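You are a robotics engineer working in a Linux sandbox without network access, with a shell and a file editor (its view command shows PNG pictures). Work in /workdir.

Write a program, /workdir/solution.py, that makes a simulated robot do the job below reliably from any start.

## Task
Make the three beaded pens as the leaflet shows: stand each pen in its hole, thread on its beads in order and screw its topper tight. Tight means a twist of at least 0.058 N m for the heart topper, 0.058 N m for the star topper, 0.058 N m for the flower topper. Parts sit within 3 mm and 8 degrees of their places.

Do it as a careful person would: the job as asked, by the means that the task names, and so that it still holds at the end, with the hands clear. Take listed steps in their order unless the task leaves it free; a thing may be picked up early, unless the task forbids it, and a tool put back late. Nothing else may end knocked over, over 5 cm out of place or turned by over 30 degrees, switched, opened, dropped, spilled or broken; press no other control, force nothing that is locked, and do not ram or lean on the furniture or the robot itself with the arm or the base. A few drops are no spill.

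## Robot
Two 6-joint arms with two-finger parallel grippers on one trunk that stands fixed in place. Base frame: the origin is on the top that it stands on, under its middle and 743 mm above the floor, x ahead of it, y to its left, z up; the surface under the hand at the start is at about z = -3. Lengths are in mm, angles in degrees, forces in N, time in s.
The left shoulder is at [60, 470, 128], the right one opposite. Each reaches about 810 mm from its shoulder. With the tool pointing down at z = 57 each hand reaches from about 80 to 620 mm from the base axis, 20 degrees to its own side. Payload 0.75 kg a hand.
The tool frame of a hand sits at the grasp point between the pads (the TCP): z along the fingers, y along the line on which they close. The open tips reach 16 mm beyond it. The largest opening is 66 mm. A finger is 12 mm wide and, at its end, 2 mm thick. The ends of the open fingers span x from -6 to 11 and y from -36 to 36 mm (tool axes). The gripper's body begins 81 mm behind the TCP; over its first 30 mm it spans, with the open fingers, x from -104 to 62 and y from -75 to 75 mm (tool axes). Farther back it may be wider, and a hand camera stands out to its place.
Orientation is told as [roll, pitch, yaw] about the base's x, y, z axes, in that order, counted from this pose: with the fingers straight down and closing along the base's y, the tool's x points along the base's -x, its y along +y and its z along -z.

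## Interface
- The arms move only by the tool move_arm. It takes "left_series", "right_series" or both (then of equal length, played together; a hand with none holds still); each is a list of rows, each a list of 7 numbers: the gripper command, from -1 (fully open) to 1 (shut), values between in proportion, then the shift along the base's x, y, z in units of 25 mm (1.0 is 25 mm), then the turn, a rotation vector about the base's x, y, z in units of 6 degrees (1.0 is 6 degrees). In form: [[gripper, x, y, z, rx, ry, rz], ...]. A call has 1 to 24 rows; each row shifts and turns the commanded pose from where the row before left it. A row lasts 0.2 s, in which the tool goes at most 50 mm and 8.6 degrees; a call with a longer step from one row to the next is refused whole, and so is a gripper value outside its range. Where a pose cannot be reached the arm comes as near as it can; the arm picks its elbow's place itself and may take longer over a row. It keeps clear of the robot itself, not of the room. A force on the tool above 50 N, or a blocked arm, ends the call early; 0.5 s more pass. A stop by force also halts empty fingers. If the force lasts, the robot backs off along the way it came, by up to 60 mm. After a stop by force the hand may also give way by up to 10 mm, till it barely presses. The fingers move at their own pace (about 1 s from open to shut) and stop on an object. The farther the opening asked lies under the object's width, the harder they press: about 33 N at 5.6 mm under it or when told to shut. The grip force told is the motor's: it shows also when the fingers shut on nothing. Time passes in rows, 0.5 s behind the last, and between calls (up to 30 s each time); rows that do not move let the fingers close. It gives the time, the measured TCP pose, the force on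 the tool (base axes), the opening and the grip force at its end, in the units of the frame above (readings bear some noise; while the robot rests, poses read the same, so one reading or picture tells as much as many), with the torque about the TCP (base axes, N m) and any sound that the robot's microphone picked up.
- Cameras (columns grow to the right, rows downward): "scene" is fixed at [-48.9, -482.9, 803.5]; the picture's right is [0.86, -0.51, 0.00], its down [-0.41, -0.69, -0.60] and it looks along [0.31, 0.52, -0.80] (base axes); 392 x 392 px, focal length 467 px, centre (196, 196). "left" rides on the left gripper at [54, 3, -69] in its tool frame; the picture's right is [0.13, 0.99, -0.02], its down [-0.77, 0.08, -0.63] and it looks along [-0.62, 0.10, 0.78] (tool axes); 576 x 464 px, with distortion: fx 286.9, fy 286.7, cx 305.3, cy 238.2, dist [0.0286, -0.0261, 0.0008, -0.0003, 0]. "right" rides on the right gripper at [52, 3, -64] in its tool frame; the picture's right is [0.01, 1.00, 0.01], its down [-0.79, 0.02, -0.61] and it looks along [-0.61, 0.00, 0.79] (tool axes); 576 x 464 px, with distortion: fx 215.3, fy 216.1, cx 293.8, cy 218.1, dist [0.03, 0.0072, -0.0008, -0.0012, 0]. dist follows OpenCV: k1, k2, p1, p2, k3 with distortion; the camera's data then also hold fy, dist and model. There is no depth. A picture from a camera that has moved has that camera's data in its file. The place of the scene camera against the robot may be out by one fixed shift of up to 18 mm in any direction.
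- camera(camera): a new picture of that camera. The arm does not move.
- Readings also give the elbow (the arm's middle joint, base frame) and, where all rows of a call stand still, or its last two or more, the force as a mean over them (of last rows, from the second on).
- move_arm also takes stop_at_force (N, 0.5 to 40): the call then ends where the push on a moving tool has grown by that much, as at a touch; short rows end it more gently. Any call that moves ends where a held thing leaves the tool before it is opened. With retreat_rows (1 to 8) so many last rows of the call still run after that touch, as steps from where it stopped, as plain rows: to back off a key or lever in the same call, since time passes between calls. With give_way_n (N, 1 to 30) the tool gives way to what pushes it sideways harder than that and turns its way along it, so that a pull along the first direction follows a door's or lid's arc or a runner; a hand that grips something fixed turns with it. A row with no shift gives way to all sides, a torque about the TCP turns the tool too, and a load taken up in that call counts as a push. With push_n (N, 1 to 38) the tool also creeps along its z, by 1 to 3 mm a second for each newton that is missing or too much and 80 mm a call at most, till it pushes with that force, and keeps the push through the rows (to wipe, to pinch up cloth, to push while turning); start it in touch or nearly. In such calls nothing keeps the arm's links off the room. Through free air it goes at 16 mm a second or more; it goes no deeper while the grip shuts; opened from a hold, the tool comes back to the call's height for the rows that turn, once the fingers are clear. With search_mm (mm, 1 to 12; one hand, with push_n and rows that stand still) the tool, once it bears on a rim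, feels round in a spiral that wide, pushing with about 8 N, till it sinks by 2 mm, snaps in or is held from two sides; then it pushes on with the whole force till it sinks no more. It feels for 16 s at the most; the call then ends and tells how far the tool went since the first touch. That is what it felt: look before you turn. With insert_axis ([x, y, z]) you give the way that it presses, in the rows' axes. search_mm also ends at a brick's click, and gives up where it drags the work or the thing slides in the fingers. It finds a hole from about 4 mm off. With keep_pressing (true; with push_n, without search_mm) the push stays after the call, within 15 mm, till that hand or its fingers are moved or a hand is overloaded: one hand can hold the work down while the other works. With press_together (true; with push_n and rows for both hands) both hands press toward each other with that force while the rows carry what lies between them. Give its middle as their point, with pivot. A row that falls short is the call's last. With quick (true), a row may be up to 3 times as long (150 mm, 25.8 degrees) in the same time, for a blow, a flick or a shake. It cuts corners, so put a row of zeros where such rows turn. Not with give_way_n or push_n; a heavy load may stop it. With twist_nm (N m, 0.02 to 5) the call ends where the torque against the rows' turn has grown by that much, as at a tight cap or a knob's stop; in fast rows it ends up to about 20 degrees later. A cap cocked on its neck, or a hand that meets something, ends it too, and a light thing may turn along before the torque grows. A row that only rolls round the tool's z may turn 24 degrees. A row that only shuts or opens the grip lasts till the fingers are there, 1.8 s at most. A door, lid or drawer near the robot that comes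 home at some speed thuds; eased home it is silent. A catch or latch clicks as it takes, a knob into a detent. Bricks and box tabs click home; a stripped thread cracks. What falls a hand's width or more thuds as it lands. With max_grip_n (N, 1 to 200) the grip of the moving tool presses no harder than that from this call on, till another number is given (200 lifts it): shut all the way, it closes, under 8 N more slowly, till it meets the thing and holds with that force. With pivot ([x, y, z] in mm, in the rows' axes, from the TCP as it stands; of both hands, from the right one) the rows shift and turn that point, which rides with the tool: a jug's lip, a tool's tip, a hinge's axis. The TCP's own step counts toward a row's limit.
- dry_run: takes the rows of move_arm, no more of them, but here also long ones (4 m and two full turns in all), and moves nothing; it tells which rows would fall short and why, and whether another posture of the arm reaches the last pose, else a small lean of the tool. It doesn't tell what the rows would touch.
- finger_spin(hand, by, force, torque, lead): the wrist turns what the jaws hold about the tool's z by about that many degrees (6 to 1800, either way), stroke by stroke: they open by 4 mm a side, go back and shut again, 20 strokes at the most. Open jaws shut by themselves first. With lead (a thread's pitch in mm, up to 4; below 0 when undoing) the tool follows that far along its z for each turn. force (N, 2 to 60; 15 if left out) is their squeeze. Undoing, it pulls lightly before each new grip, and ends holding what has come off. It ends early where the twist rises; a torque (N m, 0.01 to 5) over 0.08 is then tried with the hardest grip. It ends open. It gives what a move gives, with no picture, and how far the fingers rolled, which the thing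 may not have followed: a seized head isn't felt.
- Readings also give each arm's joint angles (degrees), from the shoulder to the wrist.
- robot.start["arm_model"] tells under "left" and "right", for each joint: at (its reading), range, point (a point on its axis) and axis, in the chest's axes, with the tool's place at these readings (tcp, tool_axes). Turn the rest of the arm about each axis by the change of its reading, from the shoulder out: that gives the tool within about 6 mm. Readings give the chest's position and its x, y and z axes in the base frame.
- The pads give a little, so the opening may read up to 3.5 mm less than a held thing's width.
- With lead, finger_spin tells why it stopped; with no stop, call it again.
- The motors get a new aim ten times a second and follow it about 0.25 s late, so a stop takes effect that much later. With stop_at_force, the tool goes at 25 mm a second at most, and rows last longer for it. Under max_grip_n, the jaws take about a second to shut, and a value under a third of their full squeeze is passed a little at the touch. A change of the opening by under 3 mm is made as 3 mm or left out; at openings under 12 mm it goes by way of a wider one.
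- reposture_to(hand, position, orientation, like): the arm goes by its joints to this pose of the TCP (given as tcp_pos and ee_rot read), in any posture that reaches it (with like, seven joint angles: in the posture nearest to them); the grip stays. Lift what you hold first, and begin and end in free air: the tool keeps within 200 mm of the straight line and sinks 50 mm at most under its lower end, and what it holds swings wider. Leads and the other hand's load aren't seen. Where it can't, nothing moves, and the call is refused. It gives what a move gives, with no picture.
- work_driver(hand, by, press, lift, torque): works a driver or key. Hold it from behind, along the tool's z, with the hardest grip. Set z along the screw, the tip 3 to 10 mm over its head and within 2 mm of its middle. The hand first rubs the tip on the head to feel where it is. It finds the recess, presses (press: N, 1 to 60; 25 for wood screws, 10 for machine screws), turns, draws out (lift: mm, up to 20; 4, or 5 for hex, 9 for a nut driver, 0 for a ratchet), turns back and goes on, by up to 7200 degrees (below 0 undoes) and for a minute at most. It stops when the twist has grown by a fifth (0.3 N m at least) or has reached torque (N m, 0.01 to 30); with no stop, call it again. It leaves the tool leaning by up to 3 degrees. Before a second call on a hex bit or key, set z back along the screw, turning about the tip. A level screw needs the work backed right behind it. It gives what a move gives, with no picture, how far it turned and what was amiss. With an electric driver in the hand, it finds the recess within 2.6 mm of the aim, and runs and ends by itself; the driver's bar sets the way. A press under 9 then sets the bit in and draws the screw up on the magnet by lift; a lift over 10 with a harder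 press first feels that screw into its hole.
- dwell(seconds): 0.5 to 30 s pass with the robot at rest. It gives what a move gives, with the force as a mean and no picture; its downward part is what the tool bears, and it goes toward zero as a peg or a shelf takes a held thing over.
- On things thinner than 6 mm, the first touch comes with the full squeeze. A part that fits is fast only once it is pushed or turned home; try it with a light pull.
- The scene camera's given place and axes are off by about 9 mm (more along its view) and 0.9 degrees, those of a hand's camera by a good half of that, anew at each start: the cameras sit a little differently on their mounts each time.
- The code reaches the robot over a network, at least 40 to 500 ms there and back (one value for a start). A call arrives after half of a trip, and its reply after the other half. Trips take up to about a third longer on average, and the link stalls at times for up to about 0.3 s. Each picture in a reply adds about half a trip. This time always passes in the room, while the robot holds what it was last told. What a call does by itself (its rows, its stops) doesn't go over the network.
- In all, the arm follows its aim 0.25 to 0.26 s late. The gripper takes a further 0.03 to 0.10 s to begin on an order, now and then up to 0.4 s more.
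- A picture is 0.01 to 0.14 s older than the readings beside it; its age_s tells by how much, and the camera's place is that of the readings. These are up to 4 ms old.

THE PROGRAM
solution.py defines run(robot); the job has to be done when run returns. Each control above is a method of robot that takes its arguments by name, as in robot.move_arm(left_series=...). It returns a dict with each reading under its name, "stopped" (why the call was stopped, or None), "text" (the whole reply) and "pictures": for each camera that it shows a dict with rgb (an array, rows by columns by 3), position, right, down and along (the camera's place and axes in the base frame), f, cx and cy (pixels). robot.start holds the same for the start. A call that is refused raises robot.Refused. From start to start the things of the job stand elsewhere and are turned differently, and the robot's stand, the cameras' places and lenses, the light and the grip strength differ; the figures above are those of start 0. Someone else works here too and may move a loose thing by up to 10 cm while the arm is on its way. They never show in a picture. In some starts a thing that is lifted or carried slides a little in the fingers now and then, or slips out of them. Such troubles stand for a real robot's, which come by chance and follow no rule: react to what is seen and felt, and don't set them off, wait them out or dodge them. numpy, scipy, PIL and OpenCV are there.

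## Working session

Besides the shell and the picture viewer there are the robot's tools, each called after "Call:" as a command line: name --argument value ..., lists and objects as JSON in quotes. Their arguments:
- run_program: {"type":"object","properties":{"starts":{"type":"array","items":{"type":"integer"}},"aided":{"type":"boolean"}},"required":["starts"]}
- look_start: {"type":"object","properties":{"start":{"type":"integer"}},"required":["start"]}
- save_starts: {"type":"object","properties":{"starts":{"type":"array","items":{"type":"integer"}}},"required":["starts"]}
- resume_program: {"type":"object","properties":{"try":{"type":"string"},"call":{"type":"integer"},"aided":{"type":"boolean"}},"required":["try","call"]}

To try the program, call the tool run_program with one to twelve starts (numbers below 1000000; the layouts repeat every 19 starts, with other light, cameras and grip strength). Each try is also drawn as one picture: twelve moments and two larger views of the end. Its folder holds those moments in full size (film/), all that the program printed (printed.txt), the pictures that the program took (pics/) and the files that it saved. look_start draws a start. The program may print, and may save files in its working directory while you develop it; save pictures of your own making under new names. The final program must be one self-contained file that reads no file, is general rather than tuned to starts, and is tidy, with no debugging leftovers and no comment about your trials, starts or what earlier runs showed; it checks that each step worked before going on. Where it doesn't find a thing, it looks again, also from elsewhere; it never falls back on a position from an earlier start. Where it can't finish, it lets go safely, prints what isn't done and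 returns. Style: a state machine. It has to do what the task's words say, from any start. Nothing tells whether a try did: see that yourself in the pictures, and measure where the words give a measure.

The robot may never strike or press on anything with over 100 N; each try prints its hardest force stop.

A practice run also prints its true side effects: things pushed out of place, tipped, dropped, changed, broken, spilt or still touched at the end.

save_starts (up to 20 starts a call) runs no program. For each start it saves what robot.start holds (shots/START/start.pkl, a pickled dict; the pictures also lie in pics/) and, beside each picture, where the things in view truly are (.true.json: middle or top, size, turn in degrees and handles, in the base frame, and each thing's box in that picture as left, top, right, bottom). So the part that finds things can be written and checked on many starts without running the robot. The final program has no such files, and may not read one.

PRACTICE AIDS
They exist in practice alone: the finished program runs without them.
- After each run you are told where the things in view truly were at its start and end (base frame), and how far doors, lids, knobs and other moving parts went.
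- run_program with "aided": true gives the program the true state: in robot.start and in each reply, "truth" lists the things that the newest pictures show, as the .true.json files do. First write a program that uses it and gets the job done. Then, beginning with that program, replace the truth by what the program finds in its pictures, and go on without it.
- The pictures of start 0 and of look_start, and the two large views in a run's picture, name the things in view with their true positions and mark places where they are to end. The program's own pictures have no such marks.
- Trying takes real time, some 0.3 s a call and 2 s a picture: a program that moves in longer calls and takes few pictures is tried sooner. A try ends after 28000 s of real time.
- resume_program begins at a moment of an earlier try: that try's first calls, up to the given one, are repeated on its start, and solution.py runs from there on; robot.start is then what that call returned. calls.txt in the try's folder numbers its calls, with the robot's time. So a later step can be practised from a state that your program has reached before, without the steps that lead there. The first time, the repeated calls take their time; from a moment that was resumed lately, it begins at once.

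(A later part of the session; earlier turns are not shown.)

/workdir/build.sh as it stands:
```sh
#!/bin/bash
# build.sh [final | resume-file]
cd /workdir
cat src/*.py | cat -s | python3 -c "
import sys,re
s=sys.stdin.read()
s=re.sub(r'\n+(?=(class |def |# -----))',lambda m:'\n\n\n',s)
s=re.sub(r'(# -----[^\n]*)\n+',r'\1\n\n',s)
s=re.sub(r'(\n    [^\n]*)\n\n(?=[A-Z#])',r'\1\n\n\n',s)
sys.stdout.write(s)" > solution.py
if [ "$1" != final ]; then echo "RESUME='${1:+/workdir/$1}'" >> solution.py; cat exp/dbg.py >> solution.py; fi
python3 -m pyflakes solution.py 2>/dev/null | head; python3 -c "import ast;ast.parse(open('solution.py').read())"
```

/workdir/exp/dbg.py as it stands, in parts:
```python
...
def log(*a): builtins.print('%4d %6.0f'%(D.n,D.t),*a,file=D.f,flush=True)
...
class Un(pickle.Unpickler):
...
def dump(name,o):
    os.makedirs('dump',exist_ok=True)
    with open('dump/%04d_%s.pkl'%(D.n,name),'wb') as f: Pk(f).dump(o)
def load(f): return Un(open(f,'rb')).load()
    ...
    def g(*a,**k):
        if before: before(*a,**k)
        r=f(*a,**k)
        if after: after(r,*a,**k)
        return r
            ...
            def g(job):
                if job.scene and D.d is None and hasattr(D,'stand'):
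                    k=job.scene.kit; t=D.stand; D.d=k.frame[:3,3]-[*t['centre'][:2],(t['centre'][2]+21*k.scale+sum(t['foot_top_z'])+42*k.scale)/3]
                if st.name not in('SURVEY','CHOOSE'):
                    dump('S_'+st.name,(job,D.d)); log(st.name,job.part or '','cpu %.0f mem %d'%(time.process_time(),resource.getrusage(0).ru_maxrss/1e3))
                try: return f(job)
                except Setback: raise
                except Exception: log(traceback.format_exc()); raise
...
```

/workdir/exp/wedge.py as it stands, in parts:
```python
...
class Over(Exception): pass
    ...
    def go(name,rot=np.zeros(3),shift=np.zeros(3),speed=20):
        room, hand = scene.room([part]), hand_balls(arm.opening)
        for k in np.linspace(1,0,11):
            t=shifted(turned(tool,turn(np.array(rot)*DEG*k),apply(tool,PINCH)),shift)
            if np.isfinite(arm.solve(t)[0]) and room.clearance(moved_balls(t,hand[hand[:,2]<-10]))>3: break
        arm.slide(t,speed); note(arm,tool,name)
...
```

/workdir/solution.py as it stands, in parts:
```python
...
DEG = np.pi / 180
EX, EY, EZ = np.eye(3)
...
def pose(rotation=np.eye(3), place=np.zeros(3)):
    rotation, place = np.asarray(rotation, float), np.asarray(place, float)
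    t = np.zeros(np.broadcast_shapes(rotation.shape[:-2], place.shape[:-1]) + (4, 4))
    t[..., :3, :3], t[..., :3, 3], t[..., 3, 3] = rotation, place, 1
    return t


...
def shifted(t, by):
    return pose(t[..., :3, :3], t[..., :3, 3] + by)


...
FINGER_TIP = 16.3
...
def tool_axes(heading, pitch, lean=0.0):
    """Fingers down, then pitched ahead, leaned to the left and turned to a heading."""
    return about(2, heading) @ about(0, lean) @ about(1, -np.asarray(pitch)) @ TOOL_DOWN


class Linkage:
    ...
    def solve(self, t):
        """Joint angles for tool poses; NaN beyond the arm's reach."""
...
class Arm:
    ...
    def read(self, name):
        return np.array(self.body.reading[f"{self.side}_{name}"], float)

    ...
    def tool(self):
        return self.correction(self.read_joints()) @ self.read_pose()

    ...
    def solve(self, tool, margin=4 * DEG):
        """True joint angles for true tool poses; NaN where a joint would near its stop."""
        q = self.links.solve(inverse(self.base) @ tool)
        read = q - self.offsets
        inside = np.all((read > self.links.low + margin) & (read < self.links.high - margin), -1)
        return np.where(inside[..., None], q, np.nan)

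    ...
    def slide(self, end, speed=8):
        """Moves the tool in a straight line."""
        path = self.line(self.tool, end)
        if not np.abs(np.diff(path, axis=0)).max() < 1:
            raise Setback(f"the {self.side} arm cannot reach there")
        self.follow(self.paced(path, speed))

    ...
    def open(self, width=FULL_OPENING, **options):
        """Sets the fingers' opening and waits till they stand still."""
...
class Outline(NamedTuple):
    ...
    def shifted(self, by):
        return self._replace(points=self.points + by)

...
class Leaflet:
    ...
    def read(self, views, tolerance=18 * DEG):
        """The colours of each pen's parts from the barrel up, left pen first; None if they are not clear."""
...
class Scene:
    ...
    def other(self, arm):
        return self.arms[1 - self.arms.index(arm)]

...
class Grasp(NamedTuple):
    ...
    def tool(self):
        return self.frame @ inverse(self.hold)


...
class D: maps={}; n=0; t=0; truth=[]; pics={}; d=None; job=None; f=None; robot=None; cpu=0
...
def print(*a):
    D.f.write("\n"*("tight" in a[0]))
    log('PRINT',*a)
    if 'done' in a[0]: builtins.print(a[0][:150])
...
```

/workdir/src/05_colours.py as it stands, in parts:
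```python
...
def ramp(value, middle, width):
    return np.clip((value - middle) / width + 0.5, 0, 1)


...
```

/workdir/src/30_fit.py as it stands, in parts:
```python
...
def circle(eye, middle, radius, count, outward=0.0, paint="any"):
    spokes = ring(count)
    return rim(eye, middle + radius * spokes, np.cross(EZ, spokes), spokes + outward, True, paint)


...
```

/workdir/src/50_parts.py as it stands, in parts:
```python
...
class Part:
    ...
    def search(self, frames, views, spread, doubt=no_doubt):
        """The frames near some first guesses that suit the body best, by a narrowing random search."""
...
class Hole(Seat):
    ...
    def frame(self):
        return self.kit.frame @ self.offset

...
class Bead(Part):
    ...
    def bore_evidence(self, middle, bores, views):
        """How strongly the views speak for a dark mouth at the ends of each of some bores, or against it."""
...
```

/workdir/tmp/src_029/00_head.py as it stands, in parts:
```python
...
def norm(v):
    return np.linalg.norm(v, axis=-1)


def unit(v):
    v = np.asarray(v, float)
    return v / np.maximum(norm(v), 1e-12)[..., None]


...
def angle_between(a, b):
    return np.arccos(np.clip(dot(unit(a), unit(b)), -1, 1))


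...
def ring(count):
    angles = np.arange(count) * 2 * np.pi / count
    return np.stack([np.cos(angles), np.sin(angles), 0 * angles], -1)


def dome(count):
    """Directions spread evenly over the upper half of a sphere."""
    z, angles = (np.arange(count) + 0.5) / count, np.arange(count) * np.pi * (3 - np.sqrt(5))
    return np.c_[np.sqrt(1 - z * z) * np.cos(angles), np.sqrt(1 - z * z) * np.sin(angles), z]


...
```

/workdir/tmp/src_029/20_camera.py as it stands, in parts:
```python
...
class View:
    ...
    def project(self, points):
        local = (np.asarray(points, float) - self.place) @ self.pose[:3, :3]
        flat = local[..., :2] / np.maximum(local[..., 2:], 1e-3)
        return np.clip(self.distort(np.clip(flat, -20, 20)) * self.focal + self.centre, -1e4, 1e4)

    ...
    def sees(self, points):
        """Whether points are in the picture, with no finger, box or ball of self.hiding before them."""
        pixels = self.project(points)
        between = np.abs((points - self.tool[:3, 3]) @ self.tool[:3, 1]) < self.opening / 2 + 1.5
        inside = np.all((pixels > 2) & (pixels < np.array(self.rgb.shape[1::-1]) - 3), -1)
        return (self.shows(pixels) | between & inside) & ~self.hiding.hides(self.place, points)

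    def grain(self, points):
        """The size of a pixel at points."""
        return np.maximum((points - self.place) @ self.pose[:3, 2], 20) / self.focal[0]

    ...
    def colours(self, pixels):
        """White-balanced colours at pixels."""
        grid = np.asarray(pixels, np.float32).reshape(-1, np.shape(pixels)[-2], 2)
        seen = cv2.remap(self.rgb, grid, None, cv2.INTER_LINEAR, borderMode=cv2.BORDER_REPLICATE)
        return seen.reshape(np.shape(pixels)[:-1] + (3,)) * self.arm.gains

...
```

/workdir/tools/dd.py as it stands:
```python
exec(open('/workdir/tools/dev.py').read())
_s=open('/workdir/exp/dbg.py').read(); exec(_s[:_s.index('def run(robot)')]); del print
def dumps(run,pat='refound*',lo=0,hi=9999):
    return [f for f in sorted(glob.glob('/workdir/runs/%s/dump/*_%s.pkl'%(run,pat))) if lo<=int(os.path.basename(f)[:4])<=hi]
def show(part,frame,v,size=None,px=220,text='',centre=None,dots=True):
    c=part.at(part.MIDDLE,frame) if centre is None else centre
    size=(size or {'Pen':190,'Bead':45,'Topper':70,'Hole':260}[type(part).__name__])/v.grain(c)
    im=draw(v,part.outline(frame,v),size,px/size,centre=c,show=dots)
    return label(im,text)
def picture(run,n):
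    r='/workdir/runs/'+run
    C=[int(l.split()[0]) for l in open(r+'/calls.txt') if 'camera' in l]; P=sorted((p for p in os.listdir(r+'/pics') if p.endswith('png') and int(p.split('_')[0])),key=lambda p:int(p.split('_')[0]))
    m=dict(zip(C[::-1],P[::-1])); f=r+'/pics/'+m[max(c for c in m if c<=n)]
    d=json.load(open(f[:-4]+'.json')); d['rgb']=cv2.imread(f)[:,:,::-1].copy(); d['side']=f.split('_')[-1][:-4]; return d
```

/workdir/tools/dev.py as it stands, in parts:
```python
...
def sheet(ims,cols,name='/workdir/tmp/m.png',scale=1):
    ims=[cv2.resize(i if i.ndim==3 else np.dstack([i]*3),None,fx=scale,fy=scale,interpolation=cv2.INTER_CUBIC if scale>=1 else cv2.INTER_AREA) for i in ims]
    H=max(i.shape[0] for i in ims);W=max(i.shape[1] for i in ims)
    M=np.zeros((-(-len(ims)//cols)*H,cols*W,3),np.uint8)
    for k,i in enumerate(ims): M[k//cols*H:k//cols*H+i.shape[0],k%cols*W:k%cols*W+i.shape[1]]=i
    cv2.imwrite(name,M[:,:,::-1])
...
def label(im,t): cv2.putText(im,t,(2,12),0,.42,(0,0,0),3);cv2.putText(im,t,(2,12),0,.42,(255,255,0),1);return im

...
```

```bash
cd /workdir && cat > exp/w1.py <<'E'
def script(go,arm):
    sc=D.job.scene; o=sc.other(arm); o.open(0)
    spot=np.array([225,140,sc.kit.board])
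    ax=tool_axes(-60*DEG,25*DEG)
    t=pose(ax,spot-ax[:,2]*FINGER_TIP)
    sc.go(o,o.solve(shifted(t,30*EZ))); o.slide(shifted(t,-18*EZ),4); builtins.print('press',o.read('force'),o.tool[:3,3]-t[:3,3])
    go('Z',25*EZ); go('Z',-25*EZ); go('Z')
    for h in (10,15,20,25,30,35,40,45):
        go('lift %d'%h,shift=h*EZ,speed=4)
E
./build.sh runs/035_start104/dump/0300_S_TAKE.pkl; cat exp/wedge.py exp/w1.py >> solution.py
```

```text
(no output)
```

Call:
resume_program --try "035_start104" --call 300 --aided true

```text
start 104: the program ran to its end; ended at 714 s after 12 calls; force stops 1, the hardest at 60 N; side effects: bead purple is still touched; picture: runs/041_start104/film.png
truly, at the start (base frame, mm): pink pen middle [284.0, 238.0, 18.0], turned -89.0 degrees; red bead middle [429.0, -258.0, 13.0], turned -42.0 degrees; pink bead middle [326.0, -279.0, 1.0], turned -129.0 degrees; teal pen middle [283.0, 292.0, 18.0], turned -89.0 degrees; blue bead middle [287.0, -191.0, 13.0], turned 129.0 degrees; white bead middle [427.0, -109.0, 13.0], turned 137.0 degrees; purple pen middle [286.0, 184.0, 18.0], turned -89.0 degrees; yellow bead middle [422.0, 116.0, 13.0], turned -14.0 degrees; purple bead middle [242.0, -32.0, 14.0], turned -96.0 degrees; heart topper middle [234.0, -77.0, 10.0], turned -77.0 degrees; flower topper middle [106.0, 9.0, -2.0], turned -13.0 degrees; pen stand middle [317.0, 29.0, 25.0], turned -89.0 degrees; pen kit board middle [317.0, 29.0, 4.0], turned -89.0 degrees; leaflet middle [589.0, 57.0, 117.0], turned -91.0 degrees; blue towel middle [409.0, -456.0, 17.0], its own corners [[325.0, -406.0, -5.0], [394.0, -549.0, -5.0], [346.0, -544.0, 30.0], [513.0, -326.0, -5.0]], 25% lying open
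truly, at the end (base frame, mm): pink pen middle [316.0, 99.0, 82.0], turned 100.0 degrees; white bead middle [317.0, 100.0, 103.0], turned -115.0 degrees; red bead middle [429.0, -258.0, 13.0], turned -42.0 degrees; pink bead middle [326.0, -279.0, 1.0], turned -129.0 degrees; teal pen middle [319.0, 29.0, 82.0], turned 106.0 degrees; blue bead middle [320.0, 29.0, 103.0], turned 104.0 degrees; white bead middle [427.0, -109.0, 13.0], turned 137.0 degrees; purple pen middle [320.0, -40.0, 82.0], turned -101.0 degrees; yellow bead middle [321.0, -40.0, 103.0], turned -26.0 degrees; purple bead middle [241.0, -32.0, 15.0], turned -96.0 degrees; white bead middle [164.0, -107.0, 1.0], turned 83.0 degrees; heart topper middle [234.0, -77.0, 10.0], turned -77.0 degrees; pen stand middle [317.0, 29.0, 25.0], turned -88.0 degrees; pen kit board middle [317.0, 29.0, 4.0], turned -89.0 degrees; leaflet middle [589.0, 57.0, 117.0], turned -91.0 degrees; teal t-shirt middle [383.0, 541.0, 27.0], its own corners (two of the hem, then the upper outer ends) [[302.0, 543.0, -7.0], [377.0, 564.0, -7.0], [402.0, 443.0, -7.0], [320.0, 612.0, -6.0]], the middle of its top edge [476.0, 491.0, -7.0], 17% lying open
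y [-0.3  0.9  0. ] z [ 0.3  0.1 -0.9]
the robot stopped: stopped in row 12 (left hand): the force on the tool passed its limit at 60 N (the readings are from after the stop); the commanded pose is now the measured one
```

```bash
cd /workdir && sed -i 's/-18\*EZ/-7*EZ/' exp/w1.py && ./build.sh runs/035_start104/dump/0300_S_TAKE.pkl; cat exp/wedge.py exp/w1.py >> solution.py
```

```text
(no output)
```

Call:
resume_program --try "035_start104" --call 300 --aided true

```text
start 104: the program ran to its end; ended at 745 s after 23 calls; force stops 0; side effects: pens board is still touched; bead purple is still touched; picture: runs/042_start104/film.png
truly, at the start (base frame, mm): pink pen middle [284.0, 238.0, 18.0], turned -89.0 degrees; red bead middle [429.0, -258.0, 13.0], turned -42.0 degrees; pink bead middle [326.0, -279.0, 1.0], turned -129.0 degrees; teal pen middle [283.0, 292.0, 18.0], turned -89.0 degrees; blue bead middle [287.0, -191.0, 13.0], turned 129.0 degrees; white bead middle [427.0, -109.0, 13.0], turned 137.0 degrees; purple pen middle [286.0, 184.0, 18.0], turned -89.0 degrees; yellow bead middle [422.0, 116.0, 13.0], turned -14.0 degrees; purple bead middle [242.0, -32.0, 14.0], turned -96.0 degrees; heart topper middle [234.0, -77.0, 10.0], turned -77.0 degrees; flower topper middle [106.0, 9.0, -2.0], turned -13.0 degrees; pen stand middle [317.0, 29.0, 25.0], turned -89.0 degrees; pen kit board middle [317.0, 29.0, 4.0], turned -89.0 degrees; leaflet middle [589.0, 57.0, 117.0], turned -91.0 degrees; blue towel middle [409.0, -456.0, 17.0], its own corners [[325.0, -406.0, -5.0], [394.0, -549.0, -5.0], [346.0, -544.0, 30.0], [513.0, -326.0, -5.0]], 25% lying open
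truly, at the end (base frame, mm): pink pen middle [316.0, 98.0, 82.0], turned 100.0 degrees; white bead middle [316.0, 99.0, 103.0], turned -115.0 degrees; red bead middle [430.0, -259.0, 13.0], turned -42.0 degrees; pink bead middle [326.0, -279.0, 1.0], turned -129.0 degrees; teal pen middle [319.0, 28.0, 82.0], turned 106.0 degrees; blue bead middle [320.0, 28.0, 103.0], turned 104.0 degrees; white bead middle [428.0, -110.0, 13.0], turned 137.0 degrees; purple pen middle [320.0, -41.0, 82.0], turned -101.0 degrees; yellow bead middle [321.0, -41.0, 103.0], turned -26.0 degrees; purple bead middle [243.0, -32.0, 54.0], turned -115.0 degrees; white bead middle [164.0, -107.0, 1.0], turned 83.0 degrees; heart topper middle [235.0, -78.0, 10.0], turned -77.0 degrees; pen stand middle [317.0, 28.0, 25.0], turned -88.0 degrees; pen kit board middle [318.0, 28.0, 4.0], turned -88.0 degrees; leaflet middle [589.0, 57.0, 117.0], turned -91.0 degrees; teal t-shirt middle [383.0, 541.0, 27.0], its own corners (two of the hem, then the upper outer ends) [[302.0, 543.0, -7.0], [377.0, 564.0, -7.0], [402.0, 443.0, -7.0], [320.0, 612.0, -6.0]], the middle of its top edge [476.0, 491.0, -7.0], 17% lying open
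y [-0.3  0.9  0. ] z [ 0.3  0.1 -0.9]
press [-7.4 11.9 30. ] [ 0.7 -2.1  3.9]
Z [-1  0  1] tilt 3 yaw -90.0 st [0 0 0] T [ 0.1  0.9 -0.1] [ 0  0 25] Fz -7.1 w 18.1
Z [ 0 -5  1] tilt 2 yaw -140.0 st [0 0 0] T [ 0.5 -4.8 -0.5] [ -1   0 -26] Fz 3.4 w 18.1
Z [ 0 -3  1] tilt 2 yaw -115.0 st [0 0 0] T [ 1.5 -2.2 -0.8] [ 0  0 -1] Fz -2.8 w 18.1
lift 10 [ 0 -2  1] tilt 3 yaw -117.0 st [ 0 -1  0] T [ 0.2 -3.   1.2] [-1  0 -1] Fz -14.7 w 18.1
lift 15 [-1 -3  1] tilt 4 yaw -117.0 st [ 0 -1  0] T [ 0.1 -3.2  1.8] [-1  1 -1] Fz -19.2 w 18.1
lift 20 [-1 -3  2] tilt 8 yaw -117.0 st [ 0 -1  0] T [-0.8 -3.3  4.2] [-2  1 -1] Fz -20.6 w 18.1
lift 25 [-2 -3  3] tilt 12 yaw -117.0 st [ 0 -1  0] T [-1.6 -3.4  5.8] [-2  1 -1] Fz -20.5 w 18.1
lift 30 [-2 -3  3] tilt 14 yaw -117.0 st [ 0 -1  0] T [-1.6 -4.   6.6] [-2  1 -1] Fz -27.4 w 18.1
lift 35 [-3 -4  4] tilt 19 yaw -116.0 st [ 0 -1  0] T [-3.  -4.5  8.7] [-3  1 -1] Fz -28.1 w 18.1
lift 40 [ 1  1 34] tilt 24 yaw -115.0 st [ 1 -1  0] T [ 1.2 -0.  37.8] [0 0 0] Fz -8.1 w 18.1
lift 45 [ 2  1 40] tilt 24 yaw -115.0 st [ 0 -1  0] T [ 1.   0.3 44.7] [0 0 0] Fz -8.0 w 18.1
```

```bash
cd /workdir && cp exp/w1.py exp/w_hold.py && cat > exp/w1.py <<'E'
def script(go,arm):
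    go('Z',25*EZ); go('Z',-25*EZ); go('Z')
    go('lift',shift=15*EZ,speed=4)
    for a in (-10,-20,-30):
        go('T %d'%a,a*T,16*EZ)
    for a in (12,-12,20,-20,0):
        go('R %d'%a,a*R-20*T,16*EZ)
E
./build.sh runs/035_start104/dump/0300_S_TAKE.pkl; cat exp/wedge.py exp/w1.py >> solution.py
```

```text
(no output)
```

Call:
resume_program --try "035_start104" --call 300 --aided true

```text
start 104: the program ran to its end; ended at 747 s after 23 calls; force stops 0; side effects: bead purple is still touched; picture: runs/043_start104/film.png
truly, at the start (base frame, mm): pink pen middle [284.0, 238.0, 18.0], turned -89.0 degrees; red bead middle [429.0, -258.0, 13.0], turned -42.0 degrees; pink bead middle [326.0, -279.0, 1.0], turned -129.0 degrees; teal pen middle [283.0, 292.0, 18.0], turned -89.0 degrees; blue bead middle [287.0, -191.0, 13.0], turned 129.0 degrees; white bead middle [427.0, -109.0, 13.0], turned 137.0 degrees; purple pen middle [286.0, 184.0, 18.0], turned -89.0 degrees; yellow bead middle [422.0, 116.0, 13.0], turned -14.0 degrees; purple bead middle [242.0, -32.0, 14.0], turned -96.0 degrees; heart topper middle [234.0, -77.0, 10.0], turned -77.0 degrees; flower topper middle [106.0, 9.0, -2.0], turned -13.0 degrees; pen stand middle [317.0, 29.0, 25.0], turned -89.0 degrees; pen kit board middle [317.0, 29.0, 4.0], turned -89.0 degrees; leaflet middle [589.0, 57.0, 117.0], turned -91.0 degrees; blue towel middle [409.0, -456.0, 17.0], its own corners [[325.0, -406.0, -5.0], [394.0, -549.0, -5.0], [346.0, -544.0, 30.0], [513.0, -326.0, -5.0]], 25% lying open
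truly, at the end (base frame, mm): pink pen middle [314.0, 97.0, 82.0], turned 100.0 degrees; white bead middle [314.0, 98.0, 103.0], turned -114.0 degrees; red bead middle [430.0, -259.0, 13.0], turned -42.0 degrees; pink bead middle [326.0, -279.0, 1.0], turned -130.0 degrees; teal pen middle [318.0, 27.0, 82.0], turned 106.0 degrees; blue bead middle [319.0, 27.0, 103.0], turned 104.0 degrees; white bead middle [427.0, -110.0, 13.0], turned 137.0 degrees; purple pen middle [320.0, -42.0, 82.0], turned -101.0 degrees; yellow bead middle [320.0, -42.0, 103.0], turned -26.0 degrees; purple bead middle [241.0, -32.0, 29.0], turned -115.0 degrees; white bead middle [164.0, -107.0, 1.0], turned 83.0 degrees; heart topper middle [234.0, -80.0, 10.0], turned -77.0 degrees; star topper middle [140.0, 94.0, -2.0], turned 19.0 degrees; flower topper middle [106.0, 9.0, -2.0], turned -13.0 degrees; pen stand middle [316.0, 27.0, 25.0], turned -88.0 degrees; pen kit board middle [316.0, 27.0, 4.0], turned -88.0 degrees
y [-0.3  0.9  0. ] z [ 0.3  0.1 -0.9]
Z [-1  0  1] tilt 2 yaw -89.0 st [0 0 0] T [ 0.4  1.  -0.4] [ 0  0 25] Fz -3.5 w 18.1
Z [-1 -5  1] tilt 2 yaw -139.0 st [0 0 0] T [ 0.7 -4.4 -0.6] [ -1   0 -26] Fz 2.0 w 18.1
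Z [ 0 -3  1] tilt 2 yaw -115.0 st [0 0 0] T [ 1.2 -1.7 -0.8] [ 0  0 -1] Fz -4.5 w 18.1
lift [-1 -3  1] tilt 3 yaw -117.0 st [ 0 -1  1] T [ 0.3 -3.3  1.5] [-1  1 -1] Fz -19.9 w 18.1
T -10 [-1 -3  2] tilt 11 yaw -116.0 st [-1 -1  0] T [-1.2 -3.6  1.8] [ 2 -9 -1] Fz -14.9 w 18.1
T -20 [-3 -4  4] tilt 20 yaw -115.0 st [ 0 -1  1] T [-2.5 -4.2  4.4] [  6 -18  -1] Fz -16.0 w 18.1
T -30 [-4 -4  4] tilt 27 yaw -115.0 st [-1 -2  0] T [-4.  -5.2  4.2] [  9 -27  -1] Fz -2.7 w 18.1
R 12 [-1 -3  3] tilt 14 yaw -117.0 st [-1 -3  0] T [-1.8 -6.1  3.6] [ 16 -14  -1] Fz -10.6 w 18.1
R -12 [-3 -3  4] tilt 24 yaw -116.0 st [-1 -2  1] T [-3.2 -3.3  5.7] [ -5 -22  -1] Fz -10.2 w 18.1
R 20 [ 0  2 15] tilt 22 yaw -115.0 st [-1 -2  0] T [ 0.3  0.4 15. ] [ 25 -12   0] Fz -8.8 w 18.1
R -20 [ 1  1 16] tilt 31 yaw -118.0 st [-1 -2  0] T [ 0.2  0.2 16.5] [-12 -25   0] Fz 1.3 w 18.1
R 0 [ 1  2 15] tilt 19 yaw -115.0 st [-1 -2  0] T [ 0.5  0.5 14.9] [  6 -19   0] Fz -5.4 w 18.1
```

```bash
cd /workdir && cat > exp/w1.py <<'E'
def script(go,arm):
    go('lift',shift=14*EZ,speed=4)
    go('Z'); go('Z',25*EZ); go('Z',-25*EZ); go('Z')
    for a in (14,28,0,-14,-28,0,28,-28,0):
        go('R %d'%a,a*R,13*EZ)
E
./build.sh runs/035_start104/dump/0300_S_TAKE.pkl; cat exp/wedge.py exp/w1.py >> solution.py
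```

```text
(no output)
```

Call:
resume_program --try "035_start104" --call 300 --aided true

```text
start 104: the program ran to its end; ended at 752 s after 23 calls; force stops 0; side effects: bead purple is still touched; picture: runs/044_start104/film.png
truly, at the start (base frame, mm): pink pen middle [284.0, 238.0, 18.0], turned -89.0 degrees; red bead middle [429.0, -258.0, 13.0], turned -42.0 degrees; pink bead middle [326.0, -279.0, 1.0], turned -129.0 degrees; teal pen middle [283.0, 292.0, 18.0], turned -89.0 degrees; blue bead middle [287.0, -191.0, 13.0], turned 129.0 degrees; white bead middle [427.0, -109.0, 13.0], turned 137.0 degrees; purple pen middle [286.0, 184.0, 18.0], turned -89.0 degrees; yellow bead middle [422.0, 116.0, 13.0], turned -14.0 degrees; purple bead middle [242.0, -32.0, 14.0], turned -96.0 degrees; heart topper middle [234.0, -77.0, 10.0], turned -77.0 degrees; flower topper middle [106.0, 9.0, -2.0], turned -13.0 degrees; pen stand middle [317.0, 29.0, 25.0], turned -89.0 degrees; pen kit board middle [317.0, 29.0, 4.0], turned -89.0 degrees; leaflet middle [589.0, 57.0, 117.0], turned -91.0 degrees; blue towel middle [409.0, -456.0, 17.0], its own corners [[325.0, -406.0, -5.0], [394.0, -549.0, -5.0], [346.0, -544.0, 30.0], [513.0, -326.0, -5.0]], 25% lying open
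truly, at the end (base frame, mm): pink pen middle [315.0, 96.0, 82.0], turned 100.0 degrees; white bead middle [315.0, 97.0, 103.0], turned -114.0 degrees; red bead middle [430.0, -260.0, 13.0], turned -42.0 degrees; pink bead middle [326.0, -279.0, 1.0], turned -130.0 degrees; teal pen middle [318.0, 25.0, 82.0], turned 106.0 degrees; blue bead middle [319.0, 25.0, 103.0], turned 104.0 degrees; white bead middle [427.0, -111.0, 13.0], turned 137.0 degrees; teal bead middle [190.0, -212.0, 1.0], turned -12.0 degrees; purple pen middle [320.0, -43.0, 82.0], turned -101.0 degrees; yellow bead middle [320.0, -43.0, 103.0], turned -26.0 degrees; purple bead middle [235.0, -34.0, 22.0], turned -101.0 degrees; white bead middle [164.0, -107.0, 1.0], turned 83.0 degrees; heart topper middle [234.0, -80.0, 10.0], turned -77.0 degrees; star topper middle [140.0, 94.0, -2.0], turned 19.0 degrees; flower topper middle [106.0, 9.0, -2.0], turned -13.0 degrees; pen stand middle [316.0, 26.0, 25.0], turned -88.0 degrees
y [-0.3  0.9  0. ] z [ 0.3  0.1 -0.9]
lift [-1 -1  2] tilt 7 yaw -94.0 st [ 0 -1  0] T [-1.6 -2.2  1.3] [-1  1  0] Fz -21.7 w 19.2
Z [-1 -1  2] tilt 6 yaw -94.0 st [ 0 -1  0] T [-1.7 -2.2  1.1] [-1  0  0] Fz 1.5 w 19.2
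Z [-1  0  2] tilt 5 yaw -89.0 st [ 0 -1  0] T [-0.4 -0.5  0.5] [ 0  0 25] Fz -1.4 w 18.1
Z [-1 -5  1] tilt 4 yaw -139.0 st [ 0 -1  0] T [-0.2 -4.9  0.2] [ -1   0 -25] Fz 4.1 w 18.1
Z [ 0 -3  1] tilt 4 yaw -115.0 st [ 0 -1  0] T [ 0.7 -2.8  0. ] [ 0  0 -1] Fz -0.4 w 18.1
R 14 [ 0 -3  1] tilt 5 yaw -117.0 st [ 0 -1  0] T [ 0.8 -3.8  0.3] [ 8  4 -1] Fz -13.9 w 18.1
R 28 [ 0 -4  1] tilt 3 yaw -118.0 st [ 0 -1  0] T [ 0.3 -5.7  2.1] [25 10  0] Fz -10.1 w 18.1
R 0 [-2 -3  3] tilt 15 yaw -118.0 st [ 0 -1  0] T [-1.3 -3.2  3.5] [ 0  1 -1] Fz -8.4 w 18.1
R -14 [-3 -2  3] tilt 22 yaw -114.0 st [ 0 -1  0] T [-2.4 -2.2  4.1] [-14  -4   0] Fz -8.8 w 18.1
R -28 [-5 -2  4] tilt 30 yaw -102.0 st [ 0 -1  0] T [-3.5 -1.3  4.8] [-27  -9   0] Fz -5.6 w 18.1
R 0 [-4 -3  4] tilt 26 yaw -110.0 st [ 0 -2  0] T [-1.5 -3.6  6. ] [-1  0  0] Fz -6.8 w 18.1
R 28 [-2 -3  3] tilt 17 yaw -123.0 st [-1 -3  0] T [ 0.8 -6.5  6.6] [25 10  0] Fz -6.4 w 17.8
R -28 [-7 -2  6] tilt 46 yaw -93.0 st [-1 -3  0] T [-3.5  0.1  8.7] [-27  -9   0] Fz 3.5 w 18.9
R 0 [-5  1  8] tilt 50 yaw -101.0 st [-1 -3  0] T [ 0.3 -0.1 11.8] [0 0 0] Fz -3.0 w 18.1
```

```bash
cd /workdir && tools/L 035_start100 522 575 | cut -c1-140; grep -a STAND runs/035_start100/log.txt
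```

```text
 523 refound stand 0.81 
 523 refound purple pen 0.86 [352.4 71.6 82.4] tilt 1 | err [ 0.8 -0.2 0.1] tilt 1
 523 refound purple bead 0.91 [352.1 71.6 140. ] tilt 1 | err [ 0.5 -0.2 -0.3] tilt 1
 523 LOCATE pink bead
 528 refound pink bead 0.93 [167.7 -0.9 0.3] tilt 0 | err [1.1 0.4 0. ] tilt 0
 528 TAKE pink bead
 528 grasp left cost 0.2 z [ 0. -0.2 -1. ] y [1. 0. 0.] open 36 [167.7 -0.8 0.3] tilt 0 | err [1.1 0.4 0.1] tilt 0
 534 above [166.9 -0.5 0.3] tilt 0 | err [0.3 0.7 0.1] tilt 0
 536 lift 10.1 by 13.3
 539 settled [-0.2 0.1 -0.8]
 542 lift 9.4 by 13.1
 543 held 18.2 exp 19.6
 543 FIT pink bead
 548 refound pink bead 0.72 [346.7 141.7 182.8] tilt 12 | err [ 0.1 -0.1 0.6] tilt 0
 548 refound pink pen 0.72 [347.1 139.6 82.5] tilt 0 | err [ 0.5 -0.2 0.2] tilt 0
 548 gauge depth -18.0 aside 1.2 slant 10.1 right [346.6 141.7 182.9] tilt 10 | err [ 0. -0.1 0.6] tilt 0
 554 settled [ 0.1 -0.2 0.9]
 556 refound pink bead 0.65 [347.3 139.2 168.3] tilt 0 | err [0.7 0.4 0. ] tilt 10
 556 refound pink pen 0.72 [347.2 139.8 82.5] tilt 0 | err [0.6 0.1 0.2] tilt 0
 556 gauge depth -3.3 aside 0.5 slant 0.1 right [347.3 139.2 168.3] tilt 0 | err [0.7 0.4 0. ] tilt 10
 559 refound pink bead 0.68 [347.8 138.4 155. ] tilt 0 | err [ 0.2 0.6 -0.2] tilt 10
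 559 refound pink pen 0.74 [347.4 139.5 82.5] tilt 1 | err [ 0.8 -0.3 0.2] tilt 1
 559 gauge depth 10.0 aside 0.7 slant 0.7 right [347.8 138.4 155. ] tilt 0 | err [ 0.2 0.6 -0.2] tilt 10
 562 CHECK pink bead
 567 refound stand 0.87 
 567 refound pink pen 0.79 [347.2 139.2 82.5] tilt 1 | err [0.6 0.5 0.2] tilt 2
 567 refound pink bead 0.84 [347.1 136.8 139.7] tilt 1 | err [ 0.5 0.1 -0.6] tilt 2
 567 LOCATE flower topper
 572 refound flower topper 0.91 [148. -30. -2.9] tilt 90 | err [ 0.4 0.2 -0.2] tilt 90
 572 TAKE flower topper
 572 grasp right cost 1.1 z [ 0. 0. -1.] y [-0.9 -0.5 -0. ] open 41 [148. -30. -2.9] tilt 90 | err [ 0.4 0.2 -0.2] tilt 90
 3 3 4 3 4 2 2 0 5 5 | 7 9 5 2 2 | 6 2 3 3 5 | 8 9 6 -2 5 | 672   1415   STAND [0. 2. 0. 0.]
 765   1634   STAND [1. 2. 0. 0.]
```

```bash
cd /workdir && cat > tools/beadtilt.py <<'E'
import re,glob,sys,numpy as np
rows=[]
for f in sorted(sum((glob.glob('/workdir/runs/%s_*/log.txt'%r) for r in sys.argv[1:]),[])):
    cur=None
    for l in open(f,errors='ignore'):
        m=re.search(r'(\d+) +\d+ (FIT|CHECK|RECOVER|SET_DOWN) (.*?) cpu',l)
        if m:
            if cur and cur[3]: rows.append(cur)
            cur=[f.split('/')[-2],int(m[1]),m[3],[]] if m[2]=='FIT' and 'bead' in m[3] else None
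        m=re.search(r'gauge depth (\S+) .*? tilt (\d+) \| err .* tilt (\d+)',l)
        if m and cur: cur[3].append((float(m[1]),int(m[2]),min(int(m[3]),180-int(m[3]))))
first=np.array([r[3][0][1:] for r in rows]); last=np.array([r[3][-1][1:] for r in rows])
print(len(rows),'true first',np.bincount(first[:,1]//3),'true last',np.bincount(last[:,1]//3))
for r in rows:
    if max(max(g[1],g[2]) for g in r[3])>=9: print(*r[:3],' '.join('%d:%d/%d'%g for g in r[3]))
E
python3 tools/beadtilt.py 029 032 033 035
```

```text
201 true first [184  11   2   3   1] true last [182  13   3   2   1]
029_start11 286 white bead -18:11/8 -1:2/2 13:2/2 0:4/7 -1:2/2 -1:3/1 13:3/1 0:6/3 0:3/4 0:8/4
029_start11 385 white bead -18:0/4 -1:6/9 -1:3/4 0:3/5 -1:4/3 -2:4/3 12:4/3
029_start43 340 teal bead -18:11/10 -1:1/3 13:1/3
029_start45 365 white bead -19:12/10 -1:1/5 12:1/5
032_start49 298 white bead -20:18/13
032_start49 305 white bead -17:8/11 -1:0/5 11:0/6
035_start100 237 blue bead -16:0/3 -1:14/3 -1:2/10 -1:2/10 9:2/10
035_start100 336 teal bead -19:0/4 -1:0/4 12:9/4
035_start100 543 pink bead -18:10/0 -3:0/10 10:0/10
```

```bash
cd /workdir && cat > tools/seebore.py <<'E'
exec(open('/workdir/tools/dd.py').read())
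ims=[]
for x in sys.argv[1:]:
    run,n=x.split(':'); n=int(n)
    f=dumps(run,'refound_*bead',n,n)[0]
    part,views,spread,guesses,(frame,score)=load(f)
    m=frame[:3,3]
    print(x,'ev before/after',[np.round(part.bore_evidence(m,np.array([part.axis,frame[:3,2]]),[v]),2).tolist() for v in views],'angle view-bore',[round(angle_between(v.place-m,part.axis)/DEG) for v in views])
    for v in views[:2]:
        c=v.project(m); h=int(16/v.grain(m)); k=220/(2*h); x0,y0=int(c[0])-h,int(c[1])-h
        im=cv2.resize(v.rgb[y0:y0+2*h,x0:x0+2*h],(220,220),interpolation=cv2.INTER_CUBIC)
        im=(255*(im/255.)**0.6).astype(np.uint8); raw=im.copy()
        for ax,col in((part.axis,(0,255,0)),(frame[:3,2],(255,255,0))):
            ax=ax*np.sign(ax@(v.place-m)); s=unit(np.cross(ax,[.5,.3,.8])); sp=ring(12)[:,:1]*s+ring(12)[:,1:2]*np.cross(ax,s)
            for hh,r in((9,2.2),(8.6,4.7)):
                for p in v.project(m+part.scale*(hh*ax+r*sp)): cv2.circle(im,(int((p[0]-x0+.5)*k),int((p[1]-y0+.5)*k)),1,col,-1)
        ims.append(label(im[::-1,::-1].copy(),x[4:]))
        if v is views[0]: ims.append(raw[::-1,::-1].copy())
sheet(ims,6)
E
python3 tools/seebore.py 035_start100:548 035_start100:556 $(grep -a "refound.* bead" runs/035_start100/log.txt | awk '($1>240&&$1<253)||($1>345&&$1<354){printf "035_start100:%s ",$1}') 029_start43:$(grep -a "refound teal bead" runs/029_start43/log.txt | awk '$1>340{print $1;exit}') 032_start49:303
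```

```text
035_start100:548 ev before/after [[0.02, -0.04], [0.23, -0.01]] angle view-bore [47, 65]
035_start100:556 ev before/after [[0.65, 0.65], [0.25, 0.25]] angle view-bore [38, 61]
035_start100:242 ev before/after [[-0.04, -0.04], [0.35, 0.35]] angle view-bore [80, 53]
035_start100:246 ev before/after [[-0.03, -0.03], [0.06, 0.06]] angle view-bore [80, 49]
035_start100:348 ev before/after [[-0.23, -0.23], [0.18, 0.18]] angle view-bore [70, 47]
029_start43:345 ev before/after [[-0.19, -0.19], [0.35, 0.35]] angle view-bore [68, 53]
032_start49:303 ev before/after [[-0.26, -0.26], [-0.16, -0.16]] angle view-bore [24, 58]
```

View /workdir/tmp/m.png

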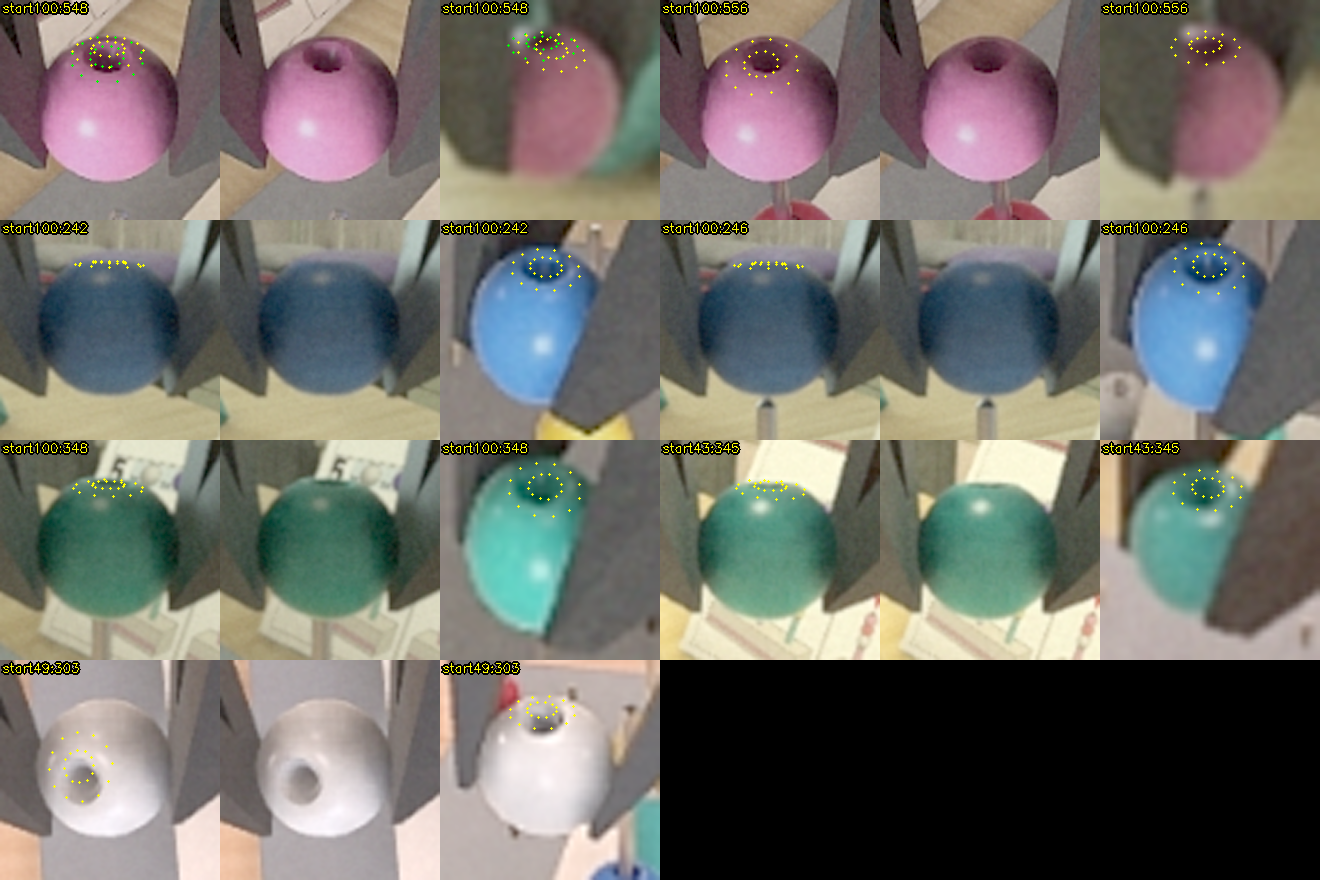

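```bash
cd /workdir && cat tools/par.sh; cat > tools/t_bore.py <<'E'
# collects darkness fields for bead sightings
exec(open('/workdir/tools/dd.py').read())
import re
out=[]
runs=sorted(sum((glob.glob('/workdir/runs/%s_*'%r) for r in ('029','032','035')),[]))[int(sys.argv[1])::2]
RINGS=[((9,2.2),(8.6,4.7)),((9,2.8),(8.9,4.1)),((9,3.0),(9,3.9)),((9,2.6),(8.9,3.9)),((9,3.0),(8.8,4.3))]
def ev(self,middle,bores,view,rings):
    side = unit(np.cross(bores, [0.53, 0.31, 0.79]))
    spokes = ring(12)[:, :1] * side[:, None] + ring(12)[:, 1:2] * np.cross(bores, side)[:, None]
    toward = unit(view.place - middle)
    ends = (bores * np.sign(bores @ toward)[:, None])[:, None]
    within, around = (middle + self.scale * (height * ends + radius * spokes) for height, radius in rings)
    dark, light = (norm(view.colours(view.project(points))) for points in (within, around))
    darkness = np.tanh(4 - 4 * dark / np.maximum(light, 0.02))
    seen = ramp(unit(around - middle) @ toward, 0.25, 0.2) * view.sees(around) * view.sees(within)
    near=spokes@toward
    return [np.mean(seen * w*(darkness - 0.2), 1) * ramp(np.abs(bores @ toward), 0.25, 0.2) for w in (1,np.clip(1+1.5*near,0,2))]
B=dome(1500)
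for r in runs:
    st=None
    for l in open(r+'/log.txt',errors='ignore'):
        m=re.search(r' (FIT|CHECK|RECOVER|SET_DOWN|LOCATE|SEEK|TAKE|TIGHTEN) ',l)
        if m: st=m[1]; k=0
        m=re.search(r'(\d+) +\d+ +refound (\w+) bead (\S+) .* tilt (\d+)$',l.strip())
        if m and st in('FIT','LOCATE') and float(m[3])>.5 and 'err' in l:
            k+=1; true=min(int(m[4]),180-int(m[4]))
            if st=='FIT' and k>2 or st=='LOCATE' and true<5: continue
            part,views,spread,guesses,(frame,score)=load(r+'/dump/%04d_refound_%s_bead.pkl'%(int(m[1]),m[2]))
            E=np.array([[ev(part,frame[:3,3],B,v,g) for g in RINGS] for v in views],np.float32)
            out.append((os.path.basename(r),int(m[1]),st,k,true,part.axis,E,[v.grain(frame[:3,3]) for v in views]))
pickle.dump(out,open('/workdir/tmp/bore%s.pkl'%sys.argv[1],'wb'))
E
(python3 tools/t_bore.py 0 & python3 tools/t_bore.py 1; wait) 2>&1 | tail; ls -la tmp/bore*
```

```text
#!/bin/bash
# par.sh script : runs it on all 19 layouts in two processes
cd /workdir; export OMP_NUM_THREADS=1 OPENBLAS_NUM_THREADS=1
(python3 $1 tmp/m.png 0 1 2 3 4 5 6 7 8 9 > tmp/p1.txt 2>&1 & python3 $1 tmp/m2.png 10 11 12 13 14 15 16 17 18 > tmp/p2.txt 2>&1; wait); cat tmp/p1.txt tmp/p2.txt
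-rw-r--r-- 1 agent agent 27406565 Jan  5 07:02 tmp/bore0.pkl
-rw-r--r-- 1 agent agent 24162239 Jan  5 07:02 tmp/bore1.pkl
```

```bash
cd /workdir && cat > tools/t_bore2.py <<'E'
exec(open('/workdir/src/00_head.py').read())
import pickle
O=sum((pickle.load(open('/workdir/tmp/bore%d.pkl'%k,'rb')) for k in (0,1)),[])
B=dome(1500)
def est(e,T=0.03):
    a=B@B[e.argmax()]; return unit(np.exp((e-e.max())/T)*a*(abs(a)>.95)@B)
def tilt(b): return np.degrees(np.arccos(min(abs(b[2]),1)))
for name,w,nw,sharp in [('old',[1,0,0,0,0],0,0),('old near',[1,0,0,0,0],1,0),('1',[0,1,0,0,0],0,0),('2',[0,0,1,0,0],0,0),('3',[0,0,0,1,0],0,0),('4',[0,0,0,0,1],0,0),('1n',[0,1,0,0,0],1,0),('4n',[0,0,0,0,1],1,0),('0+1',[.5,.5,0,0,0],0,0),('0+1n',[.5,.5,0,0,0],1,0),('0+4n',[.3,0,0,0,.7],1,0)]:
    r={'FIT':[],'LOCATE':[]}; mx={'FIT':[],'LOCATE':[]}
    for run,n,st,k,true,axis,E,gr in O:
        e=np.einsum('vgb,g->b',E[:,:,nw],w)
        mx[st].append(e.max())
        if st=='FIT': e=e-0.5*np.arccos(np.minimum(abs(B@axis),1))
        r[st].append(tilt(est(e,.03 if st=='FIT' else .05))-true)
    print('%-9s'%name,*['%s mean %.1f rms %.1f p95 %.1f max %.0f n>8: %d ev %.2f/%.2f |'%(s,np.mean(v),np.sqrt(np.mean(np.square(v))),np.percentile(np.abs(v),95),np.abs(v).max(),np.sum(np.abs(v)>8),*np.percentile(mx[s],[5,50])) for s,v in r.items()])
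print({s:len(v) for s,v in r.items()})
E
python3 tools/t_bore2.py
```

```text
old       FIT mean 1.8 rms 2.4 p95 4.2 max 11 n>8: 2 ev 0.51/0.76 | LOCATE mean -3.2 rms 7.5 p95 12.1 max 25 n>8: 4 ev 0.32/0.72 |
old near  FIT mean 2.0 rms 2.5 p95 4.5 max 7 n>8: 0 ev 0.69/1.04 | LOCATE mean -0.4 rms 9.0 p95 7.8 max 41 n>8: 2 ev 0.62/1.14 |
1         FIT mean 2.1 rms 2.7 p95 4.7 max 11 n>8: 2 ev 0.36/0.58 | LOCATE mean -2.7 rms 4.3 p95 8.2 max 12 n>8: 2 ev 0.04/0.51 |
2         FIT mean 2.1 rms 2.7 p95 4.8 max 12 n>8: 2 ev 0.25/0.45 | LOCATE mean -0.1 rms 4.8 p95 10.8 max 14 n>8: 3 ev 0.00/0.38 |
3         FIT mean 1.7 rms 2.2 p95 4.0 max 9 n>8: 2 ev 0.41/0.69 | LOCATE mean -3.1 rms 4.1 p95 9.3 max 10 n>8: 2 ev 0.19/0.61 |
4         FIT mean 2.6 rms 3.3 p95 6.2 max 9 n>8: 2 ev 0.33/0.47 | LOCATE mean 0.7 rms 5.7 p95 12.9 max 13 n>8: 5 ev 0.05/0.41 |
1n        FIT mean 2.3 rms 2.8 p95 5.0 max 7 n>8: 0 ev 0.50/0.77 | LOCATE mean -0.8 rms 2.5 p95 5.8 max 8 n>8: 0 ev 0.29/0.71 |
4n        FIT mean 2.9 rms 3.4 p95 5.7 max 8 n>8: 1 ev 0.48/0.65 | LOCATE mean 0.2 rms 3.3 p95 6.7 max 9 n>8: 1 ev 0.23/0.64 |
0+1       FIT mean 1.8 rms 2.4 p95 4.0 max 11 n>8: 2 ev 0.42/0.66 | LOCATE mean -3.7 rms 5.2 p95 10.3 max 13 n>8: 3 ev 0.17/0.61 |
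0+1n      FIT mean 2.1 rms 2.6 p95 4.6 max 7 n>8: 0 ev 0.59/0.89 | LOCATE mean -1.5 rms 2.9 p95 6.2 max 8 n>8: 1 ev 0.43/0.89 |
0+4n      FIT mean 2.7 rms 3.2 p95 5.5 max 9 n>8: 2 ev 0.55/0.73 | LOCATE mean -0.5 rms 3.0 p95 6.7 max 9 n>8: 1 ev 0.29/0.72 |
{'FIT': 397, 'LOCATE': 24}
```

```bash
cd /workdir && sed -i 's/^RINGS=.*/RINGS=[((9,2.2),(8.6,4.7)),((9,2.8),(8.9,4.1)),((9,2.5),(8.8,4.3)),((9,2.6),(8.9,3.9)),((9,2.4),(8.9,4.1))]/' tools/t_bore.py && (python3 tools/t_bore.py 0 & python3 tools/t_bore.py 1; wait) 2>&1 | tail; python3 - <<'E'
import re
s=open('/workdir/tools/t_bore2.py').read()
s=re.sub(r"in \[\('old'.*\]:","in [('0+1n',[.5,.5,0,0,0],1,0),('2n',[0,0,1,0,0],1,0),('3n',[0,0,0,1,0],1,0),('4n',[0,0,0,0,1],1,0)]:",s)
exec(s)
E
```

```text
0+1n      FIT mean 2.1 rms 2.6 p95 4.6 max 7 n>8: 0 ev 0.59/0.89 | LOCATE mean -1.5 rms 2.9 p95 6.2 max 8 n>8: 1 ev 0.43/0.89 |
2n        FIT mean 2.1 rms 2.6 p95 4.9 max 8 n>8: 0 ev 0.61/0.94 | LOCATE mean -1.5 rms 2.7 p95 5.7 max 7 n>8: 0 ev 0.46/0.94 |
3n        FIT mean 1.9 rms 2.4 p95 4.3 max 6 n>8: 0 ev 0.55/0.89 | LOCATE mean -1.2 rms 2.1 p95 4.7 max 6 n>8: 0 ev 0.44/0.90 |
4n        FIT mean 1.8 rms 2.3 p95 4.2 max 7 n>8: 0 ev 0.61/0.99 | LOCATE mean -1.8 rms 2.7 p95 5.2 max 6 n>8: 0 ev 0.52/1.02 |
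{'FIT': 397, 'LOCATE': 24}
```

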